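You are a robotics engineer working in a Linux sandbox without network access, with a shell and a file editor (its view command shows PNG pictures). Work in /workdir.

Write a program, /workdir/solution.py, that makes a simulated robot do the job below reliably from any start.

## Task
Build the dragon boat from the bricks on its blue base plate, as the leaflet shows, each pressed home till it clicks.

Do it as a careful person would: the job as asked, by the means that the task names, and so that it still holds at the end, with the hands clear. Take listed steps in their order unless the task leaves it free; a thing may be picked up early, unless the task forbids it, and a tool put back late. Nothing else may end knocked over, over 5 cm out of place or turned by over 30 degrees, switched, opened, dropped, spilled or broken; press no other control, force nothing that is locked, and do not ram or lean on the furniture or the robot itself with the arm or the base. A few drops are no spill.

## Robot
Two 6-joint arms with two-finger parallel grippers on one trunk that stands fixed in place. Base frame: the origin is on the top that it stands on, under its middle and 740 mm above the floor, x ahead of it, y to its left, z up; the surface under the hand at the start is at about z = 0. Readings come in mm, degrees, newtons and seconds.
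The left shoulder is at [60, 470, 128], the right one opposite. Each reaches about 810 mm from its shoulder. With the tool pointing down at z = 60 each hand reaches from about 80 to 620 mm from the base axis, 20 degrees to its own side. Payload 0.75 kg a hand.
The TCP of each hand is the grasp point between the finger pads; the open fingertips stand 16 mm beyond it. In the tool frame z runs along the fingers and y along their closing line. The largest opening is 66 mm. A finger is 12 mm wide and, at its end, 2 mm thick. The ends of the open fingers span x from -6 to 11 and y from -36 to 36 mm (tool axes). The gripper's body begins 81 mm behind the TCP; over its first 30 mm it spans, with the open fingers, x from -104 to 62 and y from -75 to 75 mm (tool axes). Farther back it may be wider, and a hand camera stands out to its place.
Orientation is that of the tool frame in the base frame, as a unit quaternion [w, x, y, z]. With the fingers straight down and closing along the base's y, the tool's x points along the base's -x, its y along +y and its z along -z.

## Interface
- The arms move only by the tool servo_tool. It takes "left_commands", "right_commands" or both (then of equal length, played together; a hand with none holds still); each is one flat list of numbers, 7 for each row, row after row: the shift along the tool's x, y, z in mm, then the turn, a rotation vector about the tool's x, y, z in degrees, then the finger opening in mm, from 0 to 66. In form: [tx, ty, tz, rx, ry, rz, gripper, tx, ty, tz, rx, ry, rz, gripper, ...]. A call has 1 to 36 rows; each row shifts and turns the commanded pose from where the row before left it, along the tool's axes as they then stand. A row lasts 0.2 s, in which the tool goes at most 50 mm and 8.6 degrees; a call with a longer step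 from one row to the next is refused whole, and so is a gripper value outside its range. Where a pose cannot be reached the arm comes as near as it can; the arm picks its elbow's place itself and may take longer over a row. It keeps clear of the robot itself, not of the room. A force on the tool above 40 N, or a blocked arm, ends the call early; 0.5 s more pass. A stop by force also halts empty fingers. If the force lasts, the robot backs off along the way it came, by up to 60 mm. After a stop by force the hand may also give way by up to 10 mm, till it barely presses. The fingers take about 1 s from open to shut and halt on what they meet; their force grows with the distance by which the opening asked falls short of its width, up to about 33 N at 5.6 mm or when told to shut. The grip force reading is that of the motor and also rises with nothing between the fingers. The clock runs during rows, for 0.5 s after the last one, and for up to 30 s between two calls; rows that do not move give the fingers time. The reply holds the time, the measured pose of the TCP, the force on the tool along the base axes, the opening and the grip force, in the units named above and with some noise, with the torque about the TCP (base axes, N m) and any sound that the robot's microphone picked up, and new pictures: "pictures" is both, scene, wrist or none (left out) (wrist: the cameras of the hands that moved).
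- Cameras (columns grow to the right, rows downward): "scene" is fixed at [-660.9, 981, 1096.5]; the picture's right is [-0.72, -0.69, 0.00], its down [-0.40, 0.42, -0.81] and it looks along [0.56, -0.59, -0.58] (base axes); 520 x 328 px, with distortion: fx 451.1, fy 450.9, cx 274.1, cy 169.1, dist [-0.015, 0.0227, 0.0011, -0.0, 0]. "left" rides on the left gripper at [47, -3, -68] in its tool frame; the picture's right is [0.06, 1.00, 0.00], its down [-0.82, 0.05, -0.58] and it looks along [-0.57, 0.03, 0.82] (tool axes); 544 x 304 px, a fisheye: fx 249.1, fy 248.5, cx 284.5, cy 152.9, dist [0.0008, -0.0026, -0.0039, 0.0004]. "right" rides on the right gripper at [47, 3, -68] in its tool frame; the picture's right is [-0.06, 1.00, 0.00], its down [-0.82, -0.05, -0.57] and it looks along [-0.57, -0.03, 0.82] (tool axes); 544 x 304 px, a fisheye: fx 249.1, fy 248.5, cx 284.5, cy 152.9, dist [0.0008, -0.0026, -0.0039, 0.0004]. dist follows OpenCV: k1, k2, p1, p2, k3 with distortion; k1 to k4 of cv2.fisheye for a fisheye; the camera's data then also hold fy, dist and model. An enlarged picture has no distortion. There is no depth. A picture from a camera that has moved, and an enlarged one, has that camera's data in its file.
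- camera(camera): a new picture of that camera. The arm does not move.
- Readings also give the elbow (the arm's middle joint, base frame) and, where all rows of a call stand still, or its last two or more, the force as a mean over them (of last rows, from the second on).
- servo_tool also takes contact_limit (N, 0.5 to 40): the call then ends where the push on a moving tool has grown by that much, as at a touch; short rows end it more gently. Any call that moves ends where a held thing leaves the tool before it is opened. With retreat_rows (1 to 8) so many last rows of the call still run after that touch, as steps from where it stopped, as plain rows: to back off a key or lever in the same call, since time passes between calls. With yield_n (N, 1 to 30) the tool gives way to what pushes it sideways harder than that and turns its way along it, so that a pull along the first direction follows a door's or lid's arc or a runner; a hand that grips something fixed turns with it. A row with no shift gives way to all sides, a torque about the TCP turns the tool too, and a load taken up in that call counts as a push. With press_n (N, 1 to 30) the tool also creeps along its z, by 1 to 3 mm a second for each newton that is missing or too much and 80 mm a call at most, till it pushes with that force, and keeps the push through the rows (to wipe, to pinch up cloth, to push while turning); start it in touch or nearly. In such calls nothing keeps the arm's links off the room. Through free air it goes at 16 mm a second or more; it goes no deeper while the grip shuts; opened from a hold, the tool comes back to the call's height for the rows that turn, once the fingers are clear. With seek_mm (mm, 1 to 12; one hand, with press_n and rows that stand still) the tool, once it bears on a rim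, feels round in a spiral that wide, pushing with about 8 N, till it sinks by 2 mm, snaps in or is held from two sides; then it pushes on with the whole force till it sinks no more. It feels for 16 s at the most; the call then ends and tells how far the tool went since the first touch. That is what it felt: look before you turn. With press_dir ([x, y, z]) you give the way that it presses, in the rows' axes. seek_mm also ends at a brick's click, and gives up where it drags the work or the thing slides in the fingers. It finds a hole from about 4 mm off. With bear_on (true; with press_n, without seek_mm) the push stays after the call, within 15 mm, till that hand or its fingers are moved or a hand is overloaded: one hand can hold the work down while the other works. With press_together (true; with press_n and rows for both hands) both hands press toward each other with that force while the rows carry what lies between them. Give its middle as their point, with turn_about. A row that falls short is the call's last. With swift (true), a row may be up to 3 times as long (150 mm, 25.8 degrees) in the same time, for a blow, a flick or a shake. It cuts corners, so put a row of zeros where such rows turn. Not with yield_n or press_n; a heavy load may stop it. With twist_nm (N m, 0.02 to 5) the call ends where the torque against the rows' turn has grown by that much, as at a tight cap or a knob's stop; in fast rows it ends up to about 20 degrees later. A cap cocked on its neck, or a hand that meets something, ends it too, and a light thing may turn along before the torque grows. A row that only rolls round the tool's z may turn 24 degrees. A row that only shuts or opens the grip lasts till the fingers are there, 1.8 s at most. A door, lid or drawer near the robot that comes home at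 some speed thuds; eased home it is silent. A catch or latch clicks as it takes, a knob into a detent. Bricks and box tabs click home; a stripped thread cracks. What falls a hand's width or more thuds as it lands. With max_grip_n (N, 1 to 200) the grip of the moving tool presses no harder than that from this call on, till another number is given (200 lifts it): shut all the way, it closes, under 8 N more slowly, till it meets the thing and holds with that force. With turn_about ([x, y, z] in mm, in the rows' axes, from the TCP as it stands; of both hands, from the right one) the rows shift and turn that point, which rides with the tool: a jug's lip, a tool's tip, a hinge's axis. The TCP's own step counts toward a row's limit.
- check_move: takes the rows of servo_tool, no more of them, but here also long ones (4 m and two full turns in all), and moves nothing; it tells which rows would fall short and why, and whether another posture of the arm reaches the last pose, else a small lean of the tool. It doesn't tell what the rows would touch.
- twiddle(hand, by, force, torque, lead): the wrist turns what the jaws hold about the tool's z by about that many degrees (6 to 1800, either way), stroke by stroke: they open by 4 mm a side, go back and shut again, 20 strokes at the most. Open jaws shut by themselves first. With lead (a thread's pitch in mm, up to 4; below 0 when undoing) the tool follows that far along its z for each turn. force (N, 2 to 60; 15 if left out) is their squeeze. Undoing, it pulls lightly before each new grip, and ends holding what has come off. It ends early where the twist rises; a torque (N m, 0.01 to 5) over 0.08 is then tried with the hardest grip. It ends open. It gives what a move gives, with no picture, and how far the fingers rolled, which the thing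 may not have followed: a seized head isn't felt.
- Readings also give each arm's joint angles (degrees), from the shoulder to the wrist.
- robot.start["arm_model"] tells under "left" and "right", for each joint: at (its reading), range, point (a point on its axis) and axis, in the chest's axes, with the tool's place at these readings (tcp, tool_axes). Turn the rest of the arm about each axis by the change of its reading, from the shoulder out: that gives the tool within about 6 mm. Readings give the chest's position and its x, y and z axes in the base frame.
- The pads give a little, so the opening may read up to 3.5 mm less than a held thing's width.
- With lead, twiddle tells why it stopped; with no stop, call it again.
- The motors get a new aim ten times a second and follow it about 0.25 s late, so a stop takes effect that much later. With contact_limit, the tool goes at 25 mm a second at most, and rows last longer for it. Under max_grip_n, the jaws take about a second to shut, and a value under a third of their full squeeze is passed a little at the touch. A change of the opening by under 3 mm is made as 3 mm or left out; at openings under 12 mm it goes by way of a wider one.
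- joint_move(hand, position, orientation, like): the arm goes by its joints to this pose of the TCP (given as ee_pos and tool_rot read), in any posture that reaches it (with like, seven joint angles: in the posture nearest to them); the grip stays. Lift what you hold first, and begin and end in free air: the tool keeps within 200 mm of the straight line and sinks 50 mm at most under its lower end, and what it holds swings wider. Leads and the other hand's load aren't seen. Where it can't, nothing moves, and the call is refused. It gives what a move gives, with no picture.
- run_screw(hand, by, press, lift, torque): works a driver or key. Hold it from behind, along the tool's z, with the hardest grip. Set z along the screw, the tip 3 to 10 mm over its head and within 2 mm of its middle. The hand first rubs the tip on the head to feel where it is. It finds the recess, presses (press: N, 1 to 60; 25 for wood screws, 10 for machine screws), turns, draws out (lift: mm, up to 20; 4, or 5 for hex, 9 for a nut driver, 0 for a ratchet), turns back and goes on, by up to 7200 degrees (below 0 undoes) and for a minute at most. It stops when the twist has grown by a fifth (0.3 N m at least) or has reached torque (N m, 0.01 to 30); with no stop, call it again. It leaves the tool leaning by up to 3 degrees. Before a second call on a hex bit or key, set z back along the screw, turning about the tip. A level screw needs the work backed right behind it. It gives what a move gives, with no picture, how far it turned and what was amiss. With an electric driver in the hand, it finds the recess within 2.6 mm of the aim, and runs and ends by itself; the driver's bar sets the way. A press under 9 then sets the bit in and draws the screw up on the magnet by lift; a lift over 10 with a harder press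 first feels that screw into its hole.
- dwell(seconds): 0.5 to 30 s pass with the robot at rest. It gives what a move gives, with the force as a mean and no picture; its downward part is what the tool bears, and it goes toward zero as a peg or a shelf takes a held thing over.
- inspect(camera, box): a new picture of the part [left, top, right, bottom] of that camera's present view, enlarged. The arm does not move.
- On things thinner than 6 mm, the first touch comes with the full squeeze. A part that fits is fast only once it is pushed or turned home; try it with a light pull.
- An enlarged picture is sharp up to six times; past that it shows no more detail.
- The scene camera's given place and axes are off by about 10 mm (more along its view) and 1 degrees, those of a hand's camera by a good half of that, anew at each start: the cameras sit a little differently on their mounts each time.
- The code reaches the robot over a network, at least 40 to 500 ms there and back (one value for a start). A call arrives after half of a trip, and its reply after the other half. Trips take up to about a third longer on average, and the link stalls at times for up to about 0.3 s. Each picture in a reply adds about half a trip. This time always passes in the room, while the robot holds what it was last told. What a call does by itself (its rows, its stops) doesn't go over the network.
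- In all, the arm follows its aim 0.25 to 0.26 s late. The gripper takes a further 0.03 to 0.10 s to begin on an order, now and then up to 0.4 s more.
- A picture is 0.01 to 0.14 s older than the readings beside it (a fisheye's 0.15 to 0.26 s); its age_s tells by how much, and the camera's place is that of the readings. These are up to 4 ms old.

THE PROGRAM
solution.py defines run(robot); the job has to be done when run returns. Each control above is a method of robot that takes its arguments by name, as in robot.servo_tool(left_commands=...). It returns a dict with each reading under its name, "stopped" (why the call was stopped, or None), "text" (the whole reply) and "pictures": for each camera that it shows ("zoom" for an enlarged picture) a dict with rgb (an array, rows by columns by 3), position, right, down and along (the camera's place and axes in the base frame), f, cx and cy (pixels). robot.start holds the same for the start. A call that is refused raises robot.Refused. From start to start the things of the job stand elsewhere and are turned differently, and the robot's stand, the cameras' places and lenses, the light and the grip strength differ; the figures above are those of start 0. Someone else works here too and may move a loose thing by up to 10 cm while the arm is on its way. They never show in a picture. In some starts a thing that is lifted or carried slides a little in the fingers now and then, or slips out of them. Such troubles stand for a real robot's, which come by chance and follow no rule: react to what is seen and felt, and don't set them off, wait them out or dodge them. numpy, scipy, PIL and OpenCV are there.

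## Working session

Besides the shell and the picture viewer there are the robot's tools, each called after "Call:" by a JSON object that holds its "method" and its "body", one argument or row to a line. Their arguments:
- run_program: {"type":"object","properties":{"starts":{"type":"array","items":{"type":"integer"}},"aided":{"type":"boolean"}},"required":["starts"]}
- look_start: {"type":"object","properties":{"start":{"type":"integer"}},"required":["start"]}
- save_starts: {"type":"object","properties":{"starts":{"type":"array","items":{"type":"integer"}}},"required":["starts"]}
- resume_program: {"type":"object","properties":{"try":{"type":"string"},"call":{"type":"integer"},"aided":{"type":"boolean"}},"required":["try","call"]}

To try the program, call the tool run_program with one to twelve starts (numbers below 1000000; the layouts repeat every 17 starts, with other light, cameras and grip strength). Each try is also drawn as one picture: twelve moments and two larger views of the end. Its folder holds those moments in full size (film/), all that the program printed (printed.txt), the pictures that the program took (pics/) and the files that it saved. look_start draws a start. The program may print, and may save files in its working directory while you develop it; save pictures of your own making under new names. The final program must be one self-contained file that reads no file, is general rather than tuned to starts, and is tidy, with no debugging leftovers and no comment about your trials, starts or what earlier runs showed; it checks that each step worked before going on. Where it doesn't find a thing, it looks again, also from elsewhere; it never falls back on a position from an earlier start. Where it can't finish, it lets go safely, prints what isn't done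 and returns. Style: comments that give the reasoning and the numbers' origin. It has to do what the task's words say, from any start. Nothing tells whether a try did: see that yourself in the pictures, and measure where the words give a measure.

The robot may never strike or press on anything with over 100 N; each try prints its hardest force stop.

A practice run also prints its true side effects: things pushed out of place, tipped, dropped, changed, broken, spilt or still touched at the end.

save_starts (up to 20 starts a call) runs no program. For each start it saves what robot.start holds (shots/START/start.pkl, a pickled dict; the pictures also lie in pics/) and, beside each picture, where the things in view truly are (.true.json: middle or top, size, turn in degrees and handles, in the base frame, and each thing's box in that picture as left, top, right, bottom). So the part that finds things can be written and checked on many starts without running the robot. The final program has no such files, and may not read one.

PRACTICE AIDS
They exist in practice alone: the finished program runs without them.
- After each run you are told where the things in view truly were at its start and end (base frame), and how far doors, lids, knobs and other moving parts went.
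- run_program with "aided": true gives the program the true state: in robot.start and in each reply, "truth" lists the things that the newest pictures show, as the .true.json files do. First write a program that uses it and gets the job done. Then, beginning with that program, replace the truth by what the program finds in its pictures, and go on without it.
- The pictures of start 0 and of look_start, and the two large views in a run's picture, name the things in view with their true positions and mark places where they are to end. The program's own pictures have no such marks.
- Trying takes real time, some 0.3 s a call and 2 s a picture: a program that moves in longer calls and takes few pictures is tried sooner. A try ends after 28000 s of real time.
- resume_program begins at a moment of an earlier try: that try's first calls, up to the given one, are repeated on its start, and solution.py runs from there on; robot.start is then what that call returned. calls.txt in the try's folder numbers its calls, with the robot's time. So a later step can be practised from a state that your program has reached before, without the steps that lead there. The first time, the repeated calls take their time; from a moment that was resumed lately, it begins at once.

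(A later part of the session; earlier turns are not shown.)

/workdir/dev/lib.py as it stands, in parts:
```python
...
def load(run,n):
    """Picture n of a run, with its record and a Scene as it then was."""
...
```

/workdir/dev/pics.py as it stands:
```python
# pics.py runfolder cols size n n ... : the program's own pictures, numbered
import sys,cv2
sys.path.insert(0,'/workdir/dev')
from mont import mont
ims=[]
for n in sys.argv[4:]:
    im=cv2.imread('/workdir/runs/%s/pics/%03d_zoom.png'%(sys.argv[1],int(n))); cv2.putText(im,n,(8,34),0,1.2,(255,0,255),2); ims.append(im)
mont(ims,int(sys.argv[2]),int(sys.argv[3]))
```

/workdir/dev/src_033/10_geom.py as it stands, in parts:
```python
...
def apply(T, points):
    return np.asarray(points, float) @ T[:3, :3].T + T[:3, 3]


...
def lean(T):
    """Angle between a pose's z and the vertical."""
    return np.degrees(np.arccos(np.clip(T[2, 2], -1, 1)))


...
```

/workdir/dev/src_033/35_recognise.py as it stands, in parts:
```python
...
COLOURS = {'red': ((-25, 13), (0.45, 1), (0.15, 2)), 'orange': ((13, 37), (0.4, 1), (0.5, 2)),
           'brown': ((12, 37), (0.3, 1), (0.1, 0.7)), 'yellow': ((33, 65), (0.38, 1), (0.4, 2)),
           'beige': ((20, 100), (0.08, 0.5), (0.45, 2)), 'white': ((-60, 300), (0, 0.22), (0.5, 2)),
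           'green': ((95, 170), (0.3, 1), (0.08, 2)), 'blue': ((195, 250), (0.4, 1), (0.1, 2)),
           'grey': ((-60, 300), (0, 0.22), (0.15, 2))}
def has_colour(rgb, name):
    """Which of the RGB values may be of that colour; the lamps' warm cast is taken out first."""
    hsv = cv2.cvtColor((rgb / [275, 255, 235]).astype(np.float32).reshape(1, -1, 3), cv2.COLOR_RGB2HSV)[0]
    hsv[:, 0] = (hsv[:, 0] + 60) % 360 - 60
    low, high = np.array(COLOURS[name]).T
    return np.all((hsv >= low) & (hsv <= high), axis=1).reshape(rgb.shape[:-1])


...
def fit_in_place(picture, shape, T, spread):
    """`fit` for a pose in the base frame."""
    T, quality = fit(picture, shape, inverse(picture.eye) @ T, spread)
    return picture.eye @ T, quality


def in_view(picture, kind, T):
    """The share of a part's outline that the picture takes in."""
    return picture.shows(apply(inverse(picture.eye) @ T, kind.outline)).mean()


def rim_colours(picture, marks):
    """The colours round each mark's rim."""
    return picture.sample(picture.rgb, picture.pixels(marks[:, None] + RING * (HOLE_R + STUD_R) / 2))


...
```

View /workdir/runs/033_start257223/film.png

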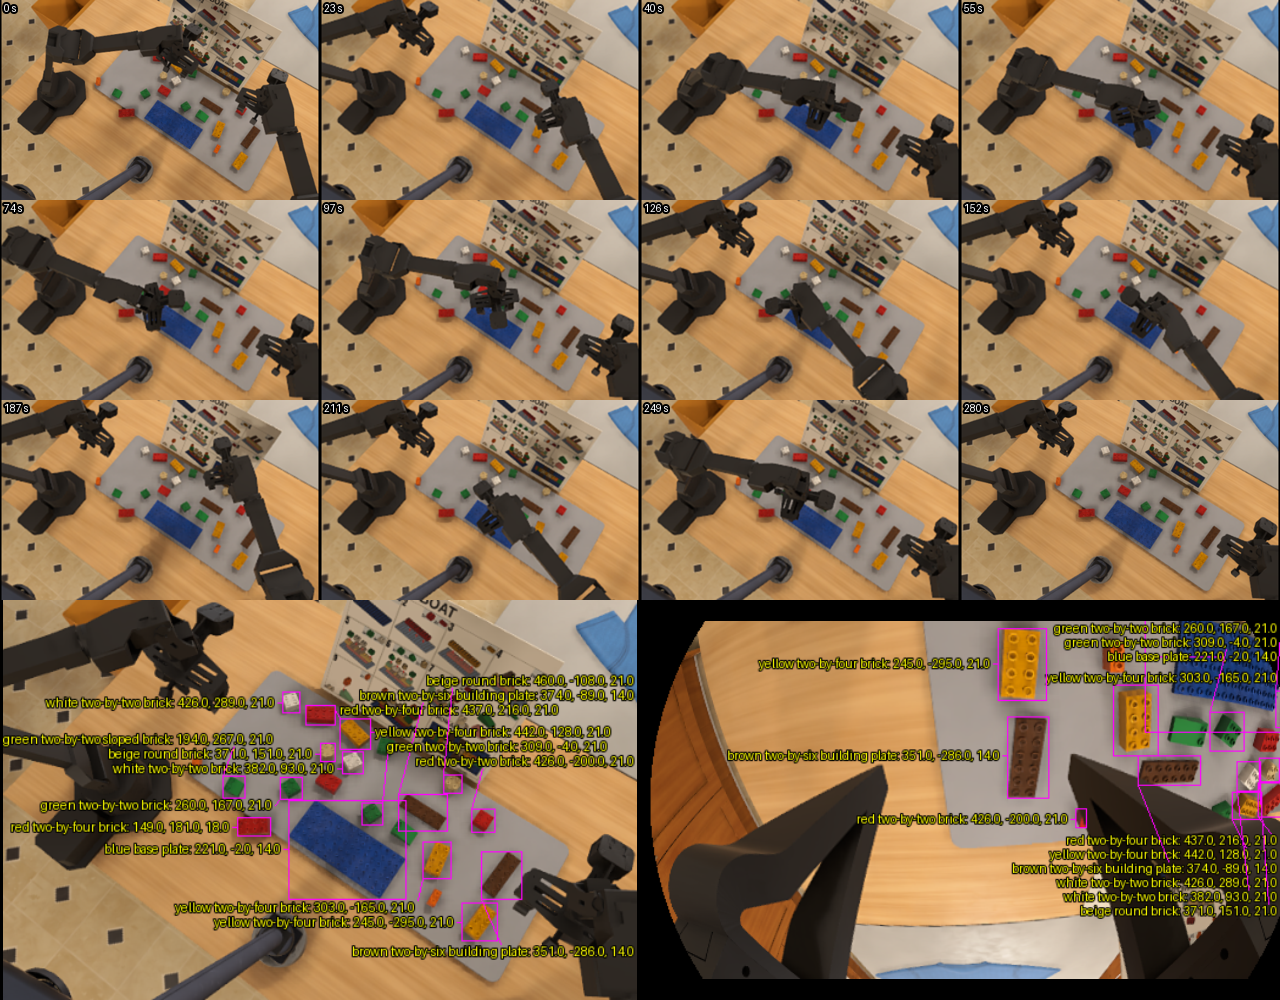

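```bash
cd /workdir && sed -n 1,60p dev/src/35_recognise.py; grep -n "inspect" runs/033_start257223/calls.txt | cut -c1-110 | head -40; cat runs/033_start257223/pics/080_zoom.json | head -50
```

```text
# ---------------------------------------------------------------- recognising parts
MAT = 9.0       # height of the mat's top over the table


def stud_marks(picture, height):
    """Points of a level plane where the picture shows a stud's rim: light between a darker hole and wall."""
    scale, size = 2.0, len(picture.rgb) - 1     # pixels a mm in the view from straight above
    border = picture.on_level([(u, v) for u in (0, size / 2, size) for v in (0, size / 2, size)], height)[:, :2]
    low, high = border.min(0), border.max(0)
    plane = np.array([[1 / scale, 0, low[0]], [0, 1 / scale, low[1]], [0, 0, height], [0, 0, 1]])
    lens = np.array([[picture.f, 0, picture.centre[0]], [0, picture.f, picture.centre[1]], [0, 0, 1]])
    above = cv2.warpPerspective(np.log(picture.levels[..., 3]), lens @ inverse(picture.eye)[:3] @ plane,
                                tuple(int(v) for v in (high - low) * scale), borderMode=cv2.BORDER_REPLICATE,
                                flags=cv2.INTER_LINEAR | cv2.WARP_INVERSE_MAP)
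    slopes = [cv2.Sobel(above, cv2.CV_32F, *order) * scale / 8 for order in ((1, 0), (0, 1))]
    steepness = np.hypot(*slopes) + 0.05
    y, x = np.mgrid[-12:13, -12:13] / scale
    radius = np.hypot(x, y) + 1e-9
    inner, outer = (np.exp(-0.5 * ((radius - r) / 0.4) ** 2) for r in (HOLE_R, STUD_R))
    ring = (inner / inner.sum() - outer / outer.sum()) / 2
    score = sum(cv2.filter2D(slope / steepness, -1, ring * along / radius) for slope, along in zip(slopes, (x, y)))
    v, u = np.nonzero((score == cv2.dilate(score, np.ones((27, 27)))) & (score > 0.35))
    marks = np.c_[low + np.c_[u, v] / scale, np.full(len(u), height)]
    return marks[picture.shows(apply(inverse(picture.eye), marks))]


# Ranges of hue (degrees), saturation and value. They overlap, for the light varies; shape decides.
COLOURS = {'red': ((-25, 13), (0.45, 1), (0.15, 2)), 'orange': ((13, 37), (0.4, 1), (0.5, 2)),
           'brown': ((12, 37), (0.3, 1), (0.1, 0.7)), 'yellow': ((33, 65), (0.38, 1), (0.4, 2)),
           'beige': ((20, 100), (0.08, 0.5), (0.45, 2)), 'white': ((-60, 300), (0, 0.22), (0.5, 2)),
           'green': ((95, 170), (0.3, 1), (0.08, 2)), 'blue': ((195, 250), (0.4, 1), (0.1, 2)),
           'grey': ((-60, 300), (0, 0.22), (0.15, 2))}


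def has_colour(rgb, name):
    """Which of the RGB values may be of that colour; the lamps' warm cast is taken out first."""
    hsv = cv2.cvtColor((rgb / [275, 255, 235]).astype(np.float32).reshape(1, -1, 3), cv2.COLOR_RGB2HSV)[0]
    hsv[:, 0] = (hsv[:, 0] + 60) % 360 - 60
    low, high = np.array(COLOURS[name]).T
    return np.all((hsv >= low) & (hsv <= high), axis=1).reshape(rgb.shape[:-1])


def stud_grids(marks):
    """Groups marks that stand on one grid. Yields each group as {(column, row): index}."""
    left = set(range(len(marks)))
    gaps = norm(marks[:, None] - marks)
    for a, b in sorted(np.argwhere(np.abs(gaps - PITCH) < 3), key=lambda pair: abs(gaps[tuple(pair)] - PITCH)):
        if a not in left or b not in left:
            continue
        step = (marks[b] - marks[a])[:2]
        grid, todo = {(0, 0): a}, [(0, 0)]
        left.remove(a)
        while todo:
            i, j = todo.pop()
            for di, dj in ((1, 0), (-1, 0), (0, 1), (0, -1)):
                misses = norm(marks[:, :2] - marks[grid[i, j], :2] - di * step - dj * step[::-1] * [-1, 1])
                best = misses.argmin()
                if misses[best] < 4.5 and best in left and (i + di, j + dj) not in grid:
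5:5 14.2 s inspect
6:6 14.5 s inspect
10:10 24.9 s inspect
11:11 25.2 s inspect
15:15 36.8 s inspect
17:17 40.2 s inspect
20:20 47.5 s inspect
23:23 57.0 s inspect
26:26 65.0 s inspect
28:28 69.4 s inspect
30:30 74.3 s inspect
32:32 79.5 s inspect
35:35 88.9 s inspect
38:38 102.0 s inspect
43:43 121.0 s inspect
45:45 126.7 s inspect
48:48 136.6 s inspect
50:50 142.6 s inspect
52:52 147.2 s inspect
54:54 152.2 s inspect
56:56 157.7 s inspect
59:59 167.1 s inspect
62:62 180.3 s inspect
64:64 187.1 s inspect
67:67 193.2 s inspect
69:69 197.1 s inspect
71:71 201.2 s inspect
74:74 207.1 s inspect
76:76 211.0 s inspect
80:80 223.3 s inspect
82:82 227.4 s inspect
84:84 231.5 s inspect
86:86 235.6 s inspect
89:89 241.6 s inspect
91:91 245.7 s inspect
95:95 259.6 s inspect
96:96 260.3 s inspect
97:97 261.0 s inspect
98:98 261.7 s inspect
99:99 262.3 s inspect
{"position": [282.9, 1.1, 237.7], "right": [0.0583, -0.9983, 0.0042], "down": [-0.6668, -0.0359, 0.7444], "along": [-0.7429, -0.0462, -0.6678], "f": 365.1, "cx": 270.6, "cy": 539.2, "age_s": 0.152}
```

```bash
cd /workdir && python dev/pics.py 033_start257223 4 400 80 84 87 90 93 95 98 101 106 108 110 113 116 118 123 124
```

```text
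(no output)
```

View /workdir/tmp/a.png

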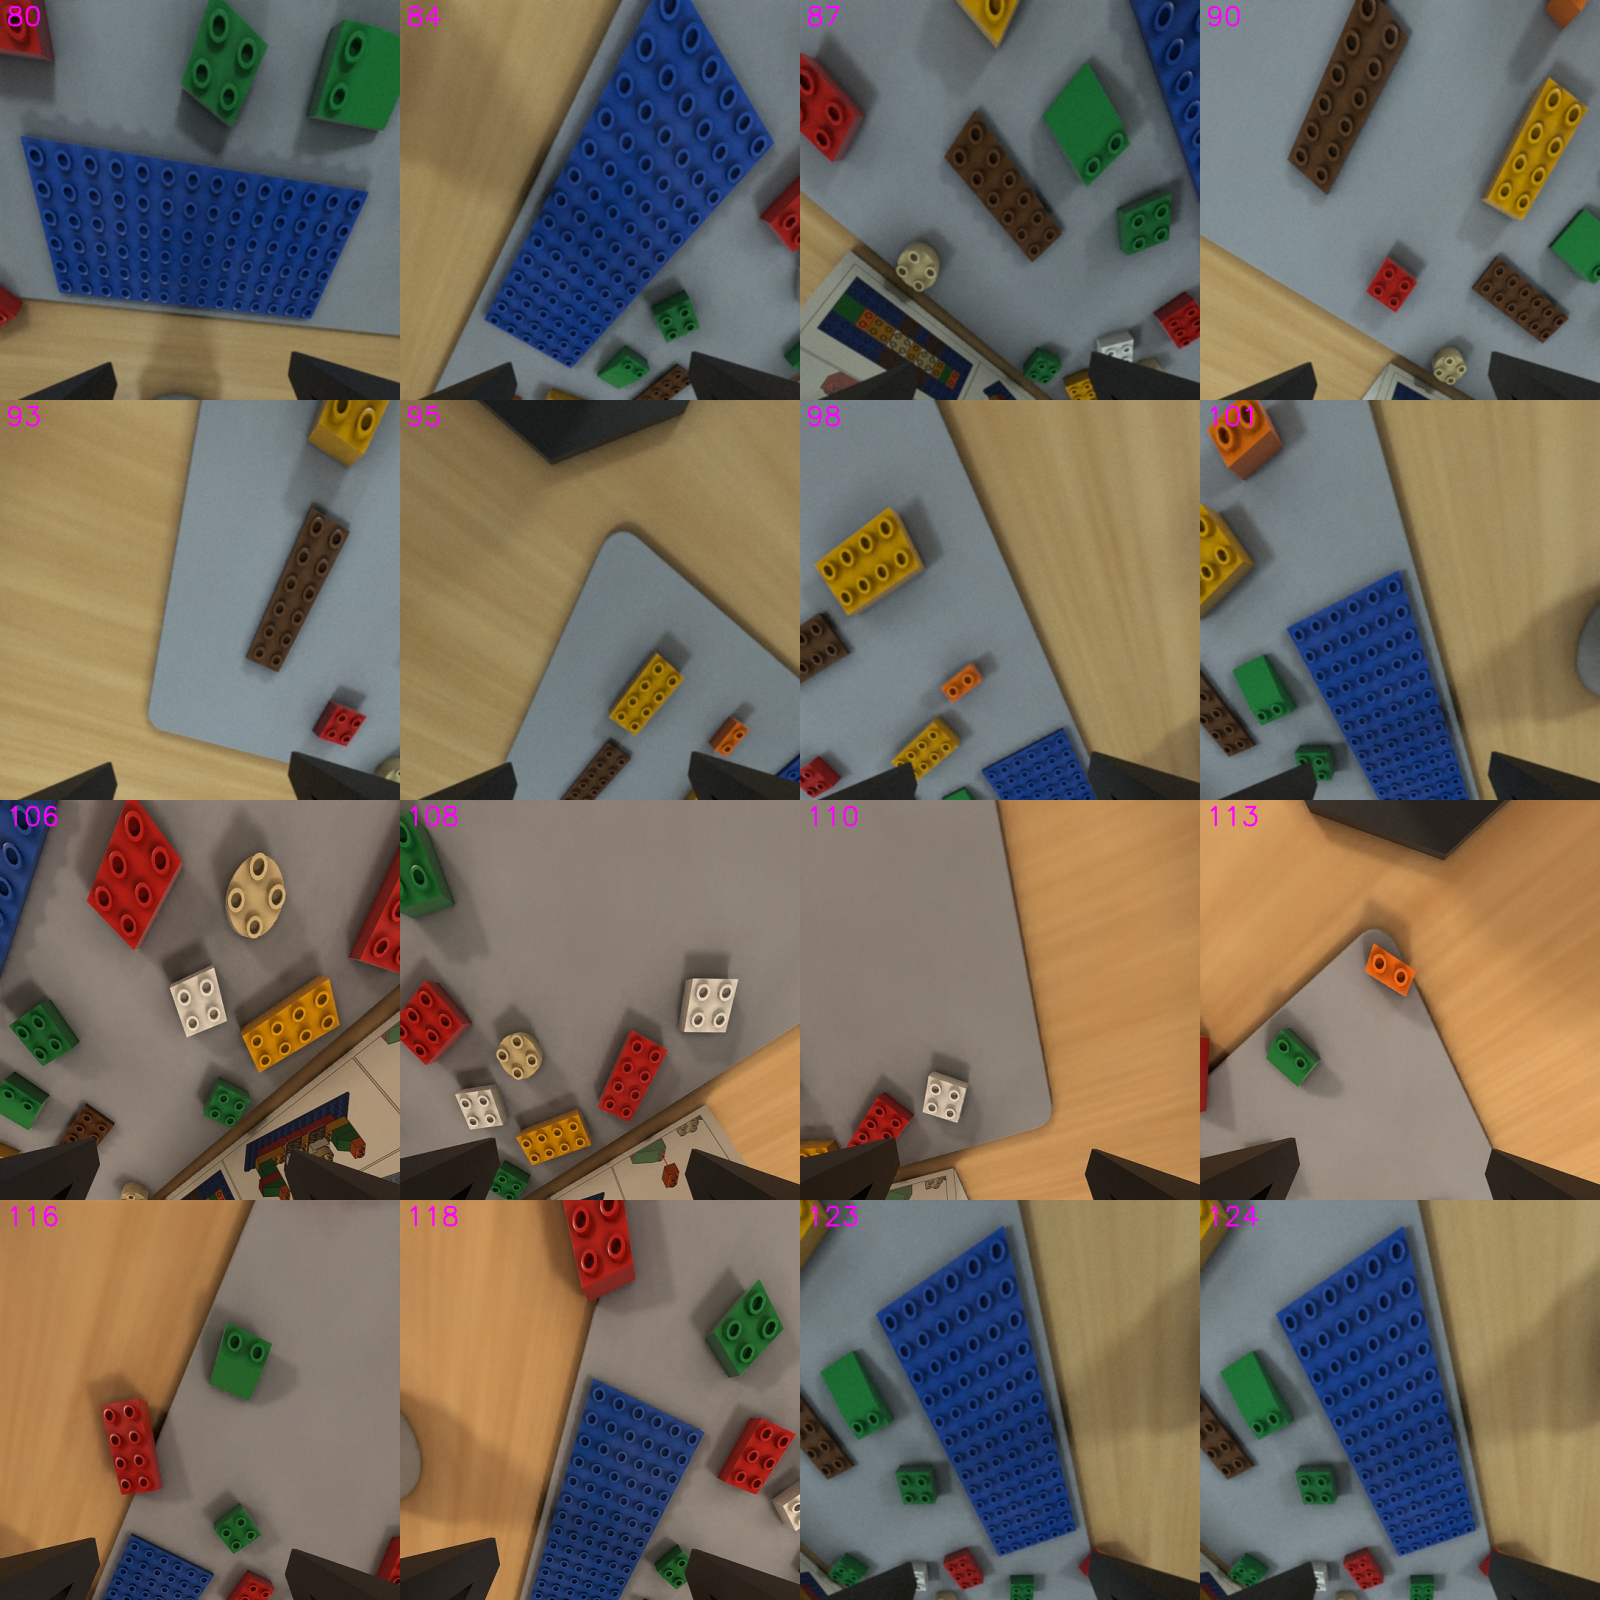

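```bash
cd /workdir && sed -n 60,140p dev/src/35_recognise.py; grep -n "has_colour" dev/src/*.py; ls shots | wc -l; ls runs | wc -l; cat dev/debug.py
```

```text
                if misses[best] < 4.5 and best in left and (i + di, j + dj) not in grid:
                    grid[i + di, j + dj] = best
                    left.remove(best)
                    todo.append((i + di, j + dj))
        yield grid


def matches(kind, grid):
    """The ways to lay a kind's studs on a grid of marks, as (studs, indices of their marks)."""
    cells = np.round((kind.studs[:, :2] - kind.studs[0, :2]) / PITCH).astype(int)
    ways = []
    for quarter in range(4 // len(kind.turns)):
        turned = np.round(cells @ turn(z=90 * quarter)[:2, :2].T).astype(int)
        for offset in {tuple(np.array(mark) - cell) for mark in grid for cell in turned}:
            ways.append([(n, grid[key]) for n, key in enumerate(map(tuple, turned + offset)) if key in grid])
    most = max(map(len, ways))
    if most < max(2, len(cells) / 2, len(grid) / 3 + 0.1):    # glare may hide half of the studs
        return []
    return [(kind.studs[[n for n, _ in way]], [index for _, index in way]) for way in ways if len(way) == most]


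def pose_from_studs(picture, studs, pixels, floor):
    """The pose (base frame) of a part at about the height `floor` whose studs show at those pixels."""
    seen = picture.on_level(pixels, floor + studs[0, 2])
    a, b = ((p - p.mean(0)) @ [1, 1j, 0] for p in (studs, seen))
    level = shift(*seen.mean(0)) @ turn(z=np.angle((b * a.conj()).sum(), deg=True))
    studs, middle = studs - studs.mean(0), studs.mean(0)

    def misses(v):      # a mark is good to 0.6 pixels; the part may stand 10 mm and 10 degrees off the level
        return np.r_[(picture.pixels(apply(level @ nudge(v), studs)) - pixels).ravel() / 0.6, v / 10]

    return level @ nudge(least_squares(misses, np.zeros(6)).x) @ shift(*-middle)


def fit_in_place(picture, shape, T, spread):
    """`fit` for a pose in the base frame."""
    T, quality = fit(picture, shape, inverse(picture.eye) @ T, spread)
    return picture.eye @ T, quality


def in_view(picture, kind, T):
    """The share of a part's outline that the picture takes in."""
    return picture.shows(apply(inverse(picture.eye) @ T, kind.outline)).mean()


def rim_colours(picture, marks):
    """The colours round each mark's rim."""
    return picture.sample(picture.rgb, picture.pixels(marks[:, None] + RING * (HOLE_R + STUD_R) / 2))


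def recognise(picture, kinds, floor=MAT, known=np.zeros((0, 3))):
    """The upright parts of those kinds that the picture shows whole, as (kind, pose, quality).

    They are sought at about the height `floor`; the studs at the points `known` are passed over.
    """
    height = floor + np.mean([kind.studs[0, 2] for kind in kinds])
    marks = stud_marks(picture, height)
    marks = marks[np.all(norm(marks[:, None] - picture.on_level(picture.pixels(known), height)) > 2.5, axis=1)]
    found = []
    for grid in stud_grids(marks):
        rgb = np.median(rim_colours(picture, marks[list(grid.values())]), (0, 1))
        tried = []
        for kind in kinds:
            for studs, indices in matches(kind, grid) if has_colour(rgb, kind.colour) else []:
                top = pose_from_studs(picture, studs, picture.pixels(marks[indices]), floor) @ shift(*studs.mean(0))
                # Two studs do not tell how a brick leans about their line, as it does over the mat's edge.
                for tilt in (0, 15, -15) if len(kind.studs) == 2 else (0,):
                    T, quality = fit_in_place(picture, kind, top @ turn(y=tilt) @ shift(*-studs.mean(0)), (10,) * 6)
                    # The end of a long brick fits a short one quite well: so studs left over speak against
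                    # a kind, and the longer one wins a tie.
                    merit = quality + 0.3 * len(studs) / len(grid) + len(kind.studs) / 50 - abs(tilt) / 500
                    tried.append((merit, kind, T, quality))
        if tried:
            _, kind, T, quality = max(tried, key=lambda entry: entry[0])
            if quality > 0.5 and in_view(picture, kind, T) > (0.8 if kind is BASE else 0.93):
                found.append((kind, T, quality))
    return found
dev/src/35_recognise.py:37:def has_colour(rgb, name):
dev/src/35_recognise.py:123:            for studs, indices in matches(kind, grid) if has_colour(rgb, kind.colour) else []:
dev/src/60_scene.py:21:    greys = [has_colour(picture.rgb, 'grey').astype(np.float32) * 2 - 1 for picture in pictures]
dev/src/60_scene.py:144:            known |= grown(outline_mask(picture, other, T), 9) & has_colour(picture.rgb, other.colour)
dev/src/60_scene.py:146:        colour = binary_fill_holes(has_colour(picture.rgb, kind.colour)) & ~bricks & ~plate
dev/src/60_scene.py:183:        marks = marks[has_colour(np.median(rim_colours(picture, marks), 1), 'blue')] if len(marks) else marks
dev/src/60_scene.py:209:        blue = has_colour(picture.rgb[pixels[:, 1], pixels[:, 0]], 'blue')
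dev/src/80_builder.py:96:                blue = np.argwhere(has_colour(picture.rgb, 'blue') & (picture.free > 0))[:, ::-1]
21
157


# ---- development only
import pickle, time, os
np.set_printoptions(precision=1, suppress=True, linewidth=250)
LOG=open('log.txt','w'); B=[None]; CALLS=[0]; LAST=[{'clock':0}]; META={}; Q=[0,0]; NM=[0]
LIMIT=[20,2500,5]
def log(*a): print('%4d'%CALLS[0],*a,file=LOG,flush=True)
def hook(cls,name,before=None,after=None):
    f=getattr(cls,name) if cls else globals()[name]
    def g(*a,**k):
        if before: before(*a,**k)
        try: r=f(*a,**k)
        except (*MISHAPS,Unfinished) as e:
            if not hasattr(e,'logged'):
                e.logged=1; log('  !!',name,e)
                if not isinstance(e,(Mishap,Unfinished)):
                    import traceback; log('TRACE',traceback.format_exc())
            raise
        if after: after(r,*a,**k)
        return r
    setattr(cls,name,g) if cls else globals().__setitem__(name,g)
def extra(r): return [l[:170] for l in r['text'].split('\n') if l.startswith('heard')]+([r['stopped'][:150]] if r.get('stopped') else [])
def called(r,link,control,**k):
    if 'clock' in r: LAST[0]=r
    x=extra(r)
    if x: log('   send',control,'t%.0f'%LAST[0]['clock'],x)
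hook(Link,'call',before=lambda *a,**k:CALLS.__setitem__(0,CALLS[0]+1),after=called)
hook(Builder,'__init__',after=lambda r,s,robot:B.__setitem__(0,s))
def keep(p,arm,box,**k):
    sc=B[0].scene; p.n=CALLS[0]
    cv2.imwrite('p%04d.jpg'%p.n,p.rgb[...,::-1],[1,96])
    META[p.n]=dict(f=p.f,c=p.centre,eye=p.eye,tool=arm.tool,mount=arm.mount,opening=arm.opening,side=arm.side,plate=sc.plate,built=len(sc.built),load=arm.load and (arm.load.kind.name,arm.load.T),loose=[(q.kind.name,q.T) for q in sc.loose],mat=sc.mat,offsets=arm.offsets)
hook(Arm,'look',after=keep)
_fit=fit
def fit(*a,**k):
    r=_fit(*a,**k); Q[0]=max(Q[0],r[1]); return r
hook(Arm,'track_load',before=lambda a,p:Q.__setitem__(0,0),after=lambda r,a,p:setattr(a,'q',Q[0]))
_fip=fit_in_place
def fit_in_place(p,shape,T,spread,**o):
    r=_fip(p,shape,T,spread,**o); Q[1]=r[1]; return r
def inhand(arm):
    g=inverse(arm.load.T); return np.r_[apply(g,TIP)-grip_point(arm.load.kind),np.degrees(g[:2,2])]
def rel(arm):
    sc=B[0].scene; slot=sc.todo[0][1]; T=inverse(sc.plate)@arm.held; return np.r_[offset(T,slot),six(T@inverse(slot))[3:]]
def F(a): return LAST[0].get(a.side+'_wrist_force')
hook(Builder,'watch',after=lambda r,s,arm:log('    rel',rel(arm),'hand',inhand(arm),'q %.2f %.2f'%(arm.q,Q[1]),'plate',six(s.scene.plate)[[0,1,2,5]]))
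hook(Scene,'add_built',before=lambda s,p:log('  BUILT',len(s.built)+1,six(inverse(s.plate@s.todo[0][1])@like(p.T,p.kind,s.plate@s.todo[0][1])),'fast',B[0].link.fast,'t%.0f'%LAST[0]['clock'],'%.2f'%Q[1]))
def chosen(h,*a):
    if h: log('take',h.arm.side,h.part.kind.name,h.T[:3,3],'studs',h.T[:3,2],'yaw %.0f'%heading(h.T),'tilt %.0f'%tilt_of(h.T@h.grip),'rel %.0f'%tilt_of(h.grip))
hook(None,'choose_hold',after=chosen)
def took(r,s,*a):
    for arm in s.arms:
        if arm.load: log('    held',inhand(arm),'q %.2f'%arm.q,'g',arm.opening)
hook(Builder,'take',after=took)
hook(Builder,'press_home',before=lambda s,a:log('press',a.side,a.load.kind.name))
hook(Builder,'put_down',before=lambda s,a,b:log('put_down',a.side,a.load.kind.name))
hook(None,'choose_spot',after=lambda r,*a:r and log('   spot',r[0][:3,3],'lean %.0f -> %.0f'%(lean(r[0]),lean(r[1]))))
hook(Builder,'carry_boat',before=lambda s,b:log('carry_plate',six(s.scene.plate),six(b)),after=lambda r,s,b:log('  plate',six(s.scene.plate)))
hook(Builder,'calibrate',after=lambda r,s:log('calibrated',six(s.scene.plate),[a.offsets for a in s.arms]))
hook(Builder,'survey',after=lambda r,s:log('survey',len(s.scene.loose),'missing',[k.name for k in s.scene.missing()]))
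hook(Builder,'search',before=lambda s:log('search',[k.name for k in s.scene.missing()],s.scene.lost),after=lambda r,s:log('  searched',[k.name for k in s.scene.missing()]))
hook(Scene,'find_again',after=lambda r,s,p,part:log('  again',part.kind.name,part.middle,part.T[:3,2],'->',r and (r.kind.name,r.middle,r.T[:3,2])) if not r or r.kind is not part.kind or off_by(like(r.T,r.kind,part.T),part.T)>10 or quarters(r.T) else 0)
hook(Builder,'find_boat',after=lambda r,s:log('find_boat',six(s.scene.plate)))
hook(Builder,'tamp',before=lambda s,k,slot:log('tamp',k.name))
hook(Builder,'recover',before=lambda s:NM.__setitem__(0,NM[0]+1))
def brake(s):
    if os.path.exists('/workdir/STOP') or NM[0]>LIMIT[2] or len(s.scene.built)>=LIMIT[0] or LAST[0]['clock']>LIMIT[1]: raise Unfinished('stopped for development')
hook(Builder,'step',before=brake)
def relq(a): return rel(a)[[0,1,2,5]] if a.load else ''
hook(Arm,'rub',after=lambda r,a,w,y,afresh:log('   rub','*' if afresh else ' ',(inverse(B[0].scene.plate)[:2,:2]@w),'->',relq(a),'lead',(a.aim-a.joints)[3:],'F',a.force))
hook(Arm,'touch_down',after=lambda r,a,g:log('   touch','F',F(a)))
hook(Arm,'bear',after=lambda r,a,f:log('   bear %.1f'%f,relq(a),a.force))
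hook(Arm,'push',after=lambda r,a,g,f:log('   push %.0f'%f,'F',F(a),relq(a),'fast',a.link.fast,'t%.0f'%LAST[0]['clock']))
_run=run
def run(robot):
    t=time.process_time()
    try: _run(robot)
    finally: pickle.dump(META,open('meta.pkl','wb')); log('cpu %.0f'%(time.process_time()-t),'t%.0f'%LAST[0]['clock'])
```

```bash
cd /workdir && cat > tmp/cast1.py <<'E'
exec(open('/workdir/dev/lib.py').read())
import os
def matcol(rgb):
    v=rgb[::4,::4].reshape(-1,3).astype(float); v=v[(v.max(1)>60)&(v.max(1)<250)]
    s=np.ptp(v,axis=1)/v.max(1); return np.median(v[s<=np.quantile(s,0.33)],0)
d='/workdir/runs/033_start257223/pics/'
for f in sorted(os.listdir(d)):
    if f.endswith('zoom.png') and int(f[:3])<125:
        rgb=cv2.imread(d+f)[...,::-1]; c=matcol(rgb)
        print(f[:3],c,np.round(c/c[1],2),'grey share %.2f'%has_colour(rgb,'grey').mean())
E
python tmp/cast1.py
```

```text
007 [133. 122. 112.] [1.09 1.   0.92] grey share 0.82
008 [135. 124. 114.] [1.09 1.   0.92] grey share 0.73
013 [124. 134. 137.] [0.93 1.   1.02] grey share 0.11
014 [115. 124. 127.] [0.93 1.   1.02] grey share 0.12
020 [149. 136. 124.] [1.1  1.   0.91] grey share 0.41
023 [130. 118. 108.] [1.1  1.   0.92] grey share 0.36
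027 [123. 112. 101.] [1.1 1.  0.9] grey share 0.27
031 [124. 114. 105.] [1.09 1.   0.92] grey share 0.38
035 [126. 115. 103.] [1.1 1.  0.9] grey share 0.28
038 [115. 105.  96.] [1.1  1.   0.91] grey share 0.30
040 [120. 109. 100.] [1.1  1.   0.92] grey share 0.28
043 [125. 115. 105.] [1.09 1.   0.91] grey share 0.30
048 [121.  110.   98.5] [1.1 1.  0.9] grey share 0.26
052 [124. 113. 104.] [1.1  1.   0.92] grey share 0.43
059 [108. 118. 121.] [0.92 1.   1.03] grey share 0.04
062 [108. 118. 122.] [0.92 1.   1.03] grey share 0.03
066 [111.  122.  121.5] [0.91 1.   1.  ] grey share 0.03
069 [100. 110. 113.] [0.91 1.   1.03] grey share 0.03
071 [108. 118. 119.] [0.92 1.   1.01] grey share 0.05
074 [108. 119. 116.] [0.91 1.   0.97] grey share 0.03
076 [111. 121. 117.] [0.92 1.   0.97] grey share 0.02
080 [105. 115. 119.] [0.91 1.   1.03] grey share 0.04
084 [108. 118. 121.] [0.92 1.   1.03] grey share 0.03
087 [104. 112. 112.] [0.93 1.   1.  ] grey share 0.15
090 [119. 129. 132.] [0.92 1.   1.02] grey share 0.11
093 [128. 140. 144.] [0.91 1.   1.03] grey share 0.06
095 [113. 123. 126.] [0.92 1.   1.02] grey share 0.06
098 [116. 126. 130.] [0.92 1.   1.03] grey share 0.07
101 [115. 126. 130.] [0.91 1.   1.03] grey share 0.06
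106 [131. 119. 108.] [1.1  1.   0.91] grey share 0.66
108 [138. 126. 116.] [1.1  1.   0.92] grey share 0.75
110 [137. 125. 114.] [1.1  1.   0.91] grey share 0.49
113 [153.5 140.  129. ] [1.1  1.   0.92] grey share 0.32
116 [136. 124. 114.] [1.1  1.   0.92] grey share 0.48
118 [135. 123. 112.] [1.1  1.   0.91] grey share 0.37
123 [108. 119. 123.] [0.91 1.   1.03] grey share 0.04
124 [117. 128. 132.] [0.91 1.   1.03] grey share 0.04
```

```bash
cd /workdir && cat > tmp/cast2.py <<'E'
import os,glob,cv2,numpy as np,pickle
np.set_printoptions(precision=2,suppress=True,linewidth=200)
def matcol(rgb):
    v=rgb[::4,::4].reshape(-1,3).astype(float); v=v[(v.max(1)>60)&(v.max(1)<250)]
    s=np.ptp(v,axis=1)/v.max(1); return np.median(v[s<=np.quantile(s,0.33)],0)
rows={}
for d in sorted(glob.glob('/workdir/runs/*')):
    st=d.split('start')[-1]
    if os.path.exists(d+'/meta.pkl'):
        try: M=pickle.load(open(d+'/meta.pkl','rb'))
        except Exception: continue
        for side in ('left','right'):
            ns=[n for n in sorted(M) if M[n].get('side')==side and n<15]
            if ns and os.path.exists(d+'/p%04d.jpg'%ns[0]) and M[ns[0]].get('mat') is None:
                rows[st,side]=(matcol(cv2.imread(d+'/p%04d.jpg'%ns[0])[...,::-1]),os.path.basename(d))
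    elif os.path.basename(d)[:3] in('031','033'):
        fs=sorted(glob.glob(d+'/pics/0??_zoom.png'))
        for side,f in (('left',fs[0]),('right',fs[2])): rows[st,side]=(matcol(cv2.imread(f)[...,::-1]),os.path.basename(d))
A=np.array([[c[0]/c[1],c[2]/c[1],c[1]] for c,_ in rows.values()]); K=list(rows)
print(len(A),'mean',A.mean(0),'sd',A.std(0),'min',A.min(0),'max',A.max(0))
for j,name in enumerate(('R/G','B/G','G')):
    o=np.argsort(A[:,j]); print(name)
    for i in list(o[:6])+list(o[-6:]): print('  ',K[i],A[i],rows[K[i]][1])
E
python tmp/cast2.py
```

```text
174 mean [  1.08   0.93 148.01] sd [ 0.03  0.03 17.64] min [  0.93   0.86 106.  ] max [  1.21   1.02 208.  ]
R/G
   ('257223', 'right') [  0.93   1.02 134.  ] 033_start257223
   ('110010', 'left') [  0.99   0.98 155.  ] 032_start110010
   ('45', 'left') [  1.01   0.95 184.  ] 024_start45
   ('184270', 'left') [  1.01   0.98 159.  ] 033_start184270
   ('30', 'right') [  1.01   1.   132.  ] 024_start30
   ('51', 'left') [  1.01   0.96 177.  ] 029_start51
   ('7019', 'right') [  1.14   0.9  157.  ] 031_start7019
   ('70006', 'right') [  1.14   0.91 161.  ] 032_start70006
   ('9023', 'right') [  1.15   0.92 166.  ] 031_start9023
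   ('109', 'right') [  1.16   0.89 140.  ] 030_start109
   ('77', 'right') [  1.16   0.91 164.  ] 030_start77
   ('100009', 'right') [  1.21   0.87 136.  ] 032_start100009
B/G
   ('28', 'right') [  1.12   0.86 138.  ] 021_start28
   ('100009', 'right') [  1.21   0.87 136.  ] 032_start100009
   ('5023', 'right') [  1.07   0.88 123.  ] 031_start5023
   ('120011', 'right') [  1.09   0.88 138.  ] 032_start120011
   ('4011', 'right') [  1.09   0.89 176.  ] 031_start4011
   ('26', 'left') [  1.14   0.89 144.  ] 021_start26
   ('33', 'left') [  1.07   0.99 134.  ] 028_start33
   ('267645', 'left') [  1.01   1.   208.  ] 033_start267645
   ('130012', 'left') [  1.04   1.   137.  ] 032_start130012
   ('30', 'right') [  1.01   1.   132.  ] 024_start30
   ('21', 'left') [  1.03   1.01 153.  ] 024_start21
   ('257223', 'right') [  0.93   1.02 134.  ] 033_start257223
G
   ('0', 'right') [  1.08   0.93 106.  ] 020_start0
   ('25', 'right') [  1.09   0.91 115.  ] 023_start25
   ('20', 'left') [  1.09   0.92 116.  ] 028_start20
   ('55', 'left') [  1.08   0.94 119.  ] 029_start55
   ('130012', 'right') [  1.07   0.95 119.  ] 032_start130012
   ('54', 'left') [  1.07   0.95 120.  ] 029_start54
   ('6', 'left') [  1.03   0.95 185.  ] 020_start6
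   ('53', 'right') [  1.05   0.95 185.  ] 030_start53
   ('51', 'right') [  1.06   0.91 186.  ] 029_start51
   ('45', 'right') [  1.09   0.91 189.  ] 024_start45
   ('6', 'right') [  1.05   0.95 192.  ] 020_start6
   ('267645', 'left') [  1.01   1.   208.  ] 033_start267645
```

Call:
{"method": "save_starts", "body": {
  "starts": [600001,600002,600003,600004,600005,600006,600007,600008,600009,600010,600011,600012,600013,600014,600015,600016,600017,600018,600019,600020]
}}

```text
shots/600001: start.pkl, pics/000_scene.true.json, pics/000_right.true.json, pics/000_left.true.json
shots/600002: start.pkl, pics/000_scene.true.json, pics/000_right.true.json, pics/000_left.true.json
shots/600003: start.pkl, pics/000_scene.true.json, pics/000_right.true.json, pics/000_left.true.json
shots/600004: start.pkl, pics/000_scene.true.json, pics/000_right.true.json, pics/000_left.true.json
shots/600005: start.pkl, pics/000_scene.true.json, pics/000_right.true.json, pics/000_left.true.json
shots/600006: start.pkl, pics/000_scene.true.json, pics/000_right.true.json, pics/000_left.true.json
shots/600007: start.pkl, pics/000_scene.true.json, pics/000_right.true.json, pics/000_left.true.json
shots/600008: start.pkl, pics/000_scene.true.json, pics/000_right.true.json, pics/000_left.true.json
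shots/600009: start.pkl, pics/000_scene.true.json, pics/000_right.true.json, pics/000_left.true.json
shots/600010: start.pkl, pics/000_scene.true.json, pics/000_right.true.json, pics/000_left.true.json
shots/600011: start.pkl, pics/000_scene.true.json, pics/000_right.true.json, pics/000_left.true.json
shots/600012: start.pkl, pics/000_scene.true.json, pics/000_right.true.json, pics/000_left.true.json
shots/600013: start.pkl, pics/000_scene.true.json, pics/000_right.true.json, pics/000_left.true.json
shots/600014: start.pkl, pics/000_scene.true.json, pics/000_right.true.json, pics/000_left.true.json
shots/600015: start.pkl, pics/000_scene.true.json, pics/000_right.true.json, pics/000_left.true.json
shots/600016: start.pkl, pics/000_scene.true.json, pics/000_right.true.json, pics/000_left.true.json
shots/600017: start.pkl, pics/000_scene.true.json, pics/000_right.true.json, pics/000_left.true.json
shots/600018: start.pkl, pics/000_scene.true.json, pics/000_right.true.json, pics/000_left.true.json
shots/600019: start.pkl, pics/000_scene.true.json, pics/000_right.true.json, pics/000_left.true.json
shots/600020: start.pkl, pics/000_scene.true.json, pics/000_right.true.json, pics/000_left.true.json
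```

```bash
cd /workdir && grep -n "\.rgb" dev/src/*.py; cat > tmp/cast3.py <<'E'
exec(open('/workdir/dev/lib.py').read())
import os,collections
from multiprocessing import Pool
USUAL=np.array([160,148,137.])
def grey_of(p):
    rgb=p.rgb[p.free>0].astype(np.float32); s=np.ptp(rgb,axis=1)/(rgb.max(1)+1)
    return np.median(rgb[s<np.median(s)],0)
def hsv(rgb):
    h=cv2.cvtColor((np.array(rgb)/[275,255,235]).astype(np.float32).reshape(1,-1,3),cv2.COLOR_RGB2HSV)[0]; h[:,0]=(h[:,0]+60)%360-60; return h
def job(run):
    out=[]
    M=pickle.load(open('/workdir/runs/%s/meta.pkl'%run,'rb')); gains={}
    for side in ('left','right'):
        ns=[n for n in sorted(M) if M[n].get('side')==side and n<15]
        if not ns or M[ns[0]]['mat'] is not None: return [],{}
        gains[side]=USUAL/grey_of(load(run,ns[0])[0])
    ns=sorted(M)
    for n in ns[20::3]:
        if M[n]['load'] or M[n]['tool'][2,3]<60: continue
        p,m,sc=load(run,n)
        for q in sc.loose:
            if lean(q.T)<8 and in_view(p,q.kind,q.T)>0.97:
                T,ql=fit_in_place(p,q.kind,q.T,(4,)*6)
                if ql>0.7:
                    c=np.median(rim_colours(p,apply(T,q.kind.studs)),(0,1)); out.append((q.kind.colour,c,c*gains[m['side']],run,n))
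    return out,gains
runs=[os.path.basename(d) for d in sorted(glob.glob('/workdir/runs/0[23]*')) if os.path.exists(d+'/meta.pkl') and os.path.basename(d)[:3] in('024','028','029','030','032')]
with Pool(8) as P: R=P.map(job,runs)
pickle.dump(R,open('/workdir/tmp/cols.pkl','wb'))
A=[x for r,_ in R for x in r]
for col in COLOURS:
    S=[x for x in A if x[0]==col]
    if not S: continue
    print(col,len(S),COLOURS[col])
    for j,name in ((1,'raw'),(2,'bal')):
        h=hsv([x[j] for x in S]); ok=has_colour(np.array([x[j] for x in S]),col).mean()
        print('   ',name,'H',np.percentile(h[:,0],[0,1,50,99,100]),'S',np.percentile(h[:,1],[0,1,50,99,100]),'V',np.percentile(h[:,2],[0,1,50,99,100]),'ok %.3f'%ok)
E
nproc; time OMP_NUM_THREADS=1 python tmp/cast3.py
```

```text
dev/src/30_vision.py:14:        self.rgb, self.f = shot['rgb'], shot['f']
dev/src/30_vision.py:19:        rgb = cv2.GaussianBlur(self.rgb.astype(np.float32), (0, 0), 0.6)
dev/src/30_vision.py:21:        self.free = np.zeros(self.rgb.shape[:2], np.uint8)
dev/src/35_recognise.py:9:    scale, size = 2.0, len(picture.rgb) - 1     # pixels a mm in the view from straight above
dev/src/35_recognise.py:107:    return picture.sample(picture.rgb, picture.pixels(marks[:, None] + RING * (HOLE_R + STUD_R) / 2))
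dev/src/50_calibrate.py:12:    light = np.log(picture.rgb.max(2) + np.float32(10))
dev/src/60_scene.py:21:    greys = [has_colour(picture.rgb, 'grey').astype(np.float32) * 2 - 1 for picture in pictures]
dev/src/60_scene.py:144:            known |= grown(outline_mask(picture, other, T), 9) & has_colour(picture.rgb, other.colour)
dev/src/60_scene.py:146:        colour = binary_fill_holes(has_colour(picture.rgb, kind.colour)) & ~bricks & ~plate
dev/src/60_scene.py:209:        blue = has_colour(picture.rgb[pixels[:, 1], pixels[:, 0]], 'blue')
dev/src/80_builder.py:96:                blue = np.argwhere(has_colour(picture.rgb, 'blue') & (picture.free > 0))[:, ::-1]
2
red 259 ((-25, 13), (0.45, 1), (0.15, 2))
    raw H [-0.28 -0.03  2.45  3.65  4.15] S [0.54 0.66 0.82 0.87 0.89] V [0.4  0.44 0.67 0.88 0.92] ok 1.000
    bal H [-0.1   0.78  2.53  3.65  3.97] S [0.56 0.66 0.82 0.87 0.88] V [0.4  0.47 0.68 0.85 0.89] ok 1.000
orange 147 ((13, 37), (0.4, 1), (0.5, 2))
    raw H [21.1  22.03 24.36 29.05 33.35] S [0.57 0.59 0.84 0.94 0.95] V [0.36 0.51 0.81 0.93 0.93] ok 0.993
    bal H [21.95 22.25 24.45 28.67 33.57] S [0.58 0.6  0.84 0.94 0.95] V [0.36 0.5  0.8  1.01 1.05] ok 0.986
brown 87 ((12, 37), (0.3, 1), (0.1, 0.7))
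    raw H [18.91 19.69 23.4  25.75 25.76] S [0.32 0.37 0.58 0.65 0.65] V [0.27 0.27 0.38 0.53 0.55] ok 1.000
    bal H [19.61 21.12 23.51 25.16 25.26] S [0.31 0.39 0.59 0.65 0.65] V [0.31 0.31 0.37 0.49 0.5 ] ok 1.000
yellow 169 ((33, 65), (0.38, 1), (0.4, 2))
    raw H [36.17 37.77 41.17 47.03 50.91] S [0.68 0.7  0.96 0.99 0.99] V [0.56 0.6  0.78 0.92 0.92] ok 1.000
    bal H [39.4  39.42 41.2  46.74 51.34] S [0.67 0.69 0.96 0.99 0.99] V [0.64 0.65 0.78 0.92 0.96] ok 1.000
beige 145 ((20, 100), (0.08, 0.5), (0.45, 2))
    raw H [21.68 34.33 41.3  57.4  62.27] S [0.19 0.21 0.32 0.44 0.48] V [0.44 0.46 0.73 0.93 0.94] ok 0.986
    bal H [21.68 38.09 41.23 50.91 59.69] S [0.21 0.22 0.35 0.41 0.41] V [0.37 0.51 0.74 0.92 0.93] ok 0.993
white 111 ((-60, 300), (0, 0.22), (0.5, 2))
    raw H [ 14.71  21.15  49.69 212.35 212.35] S [0.01 0.01 0.06 0.14 0.15] V [0.47 0.64 0.84 1.06 1.07] ok 0.991
    bal H [ 31.5   33.3   51.27 217.42 241.08] S [0.01 0.02 0.06 0.12 0.13] V [0.52 0.61 0.83 1.05 1.07] ok 1.000
green 385 ((95, 170), (0.3, 1), (0.08, 2))
    raw H [119.6  125.65 134.35 140.23 140.87] S [0.26 0.44 0.63 0.72 0.74] V [0.22 0.24 0.42 0.61 0.65] ok 0.995
    bal H [121.75 128.54 134.04 138.26 139.88] S [0.27 0.44 0.63 0.72 0.73] V [0.25 0.27 0.45 0.57 0.66] ok 0.995
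real	0m17.626s
user	0m33.405s
sys	0m0.747s
```

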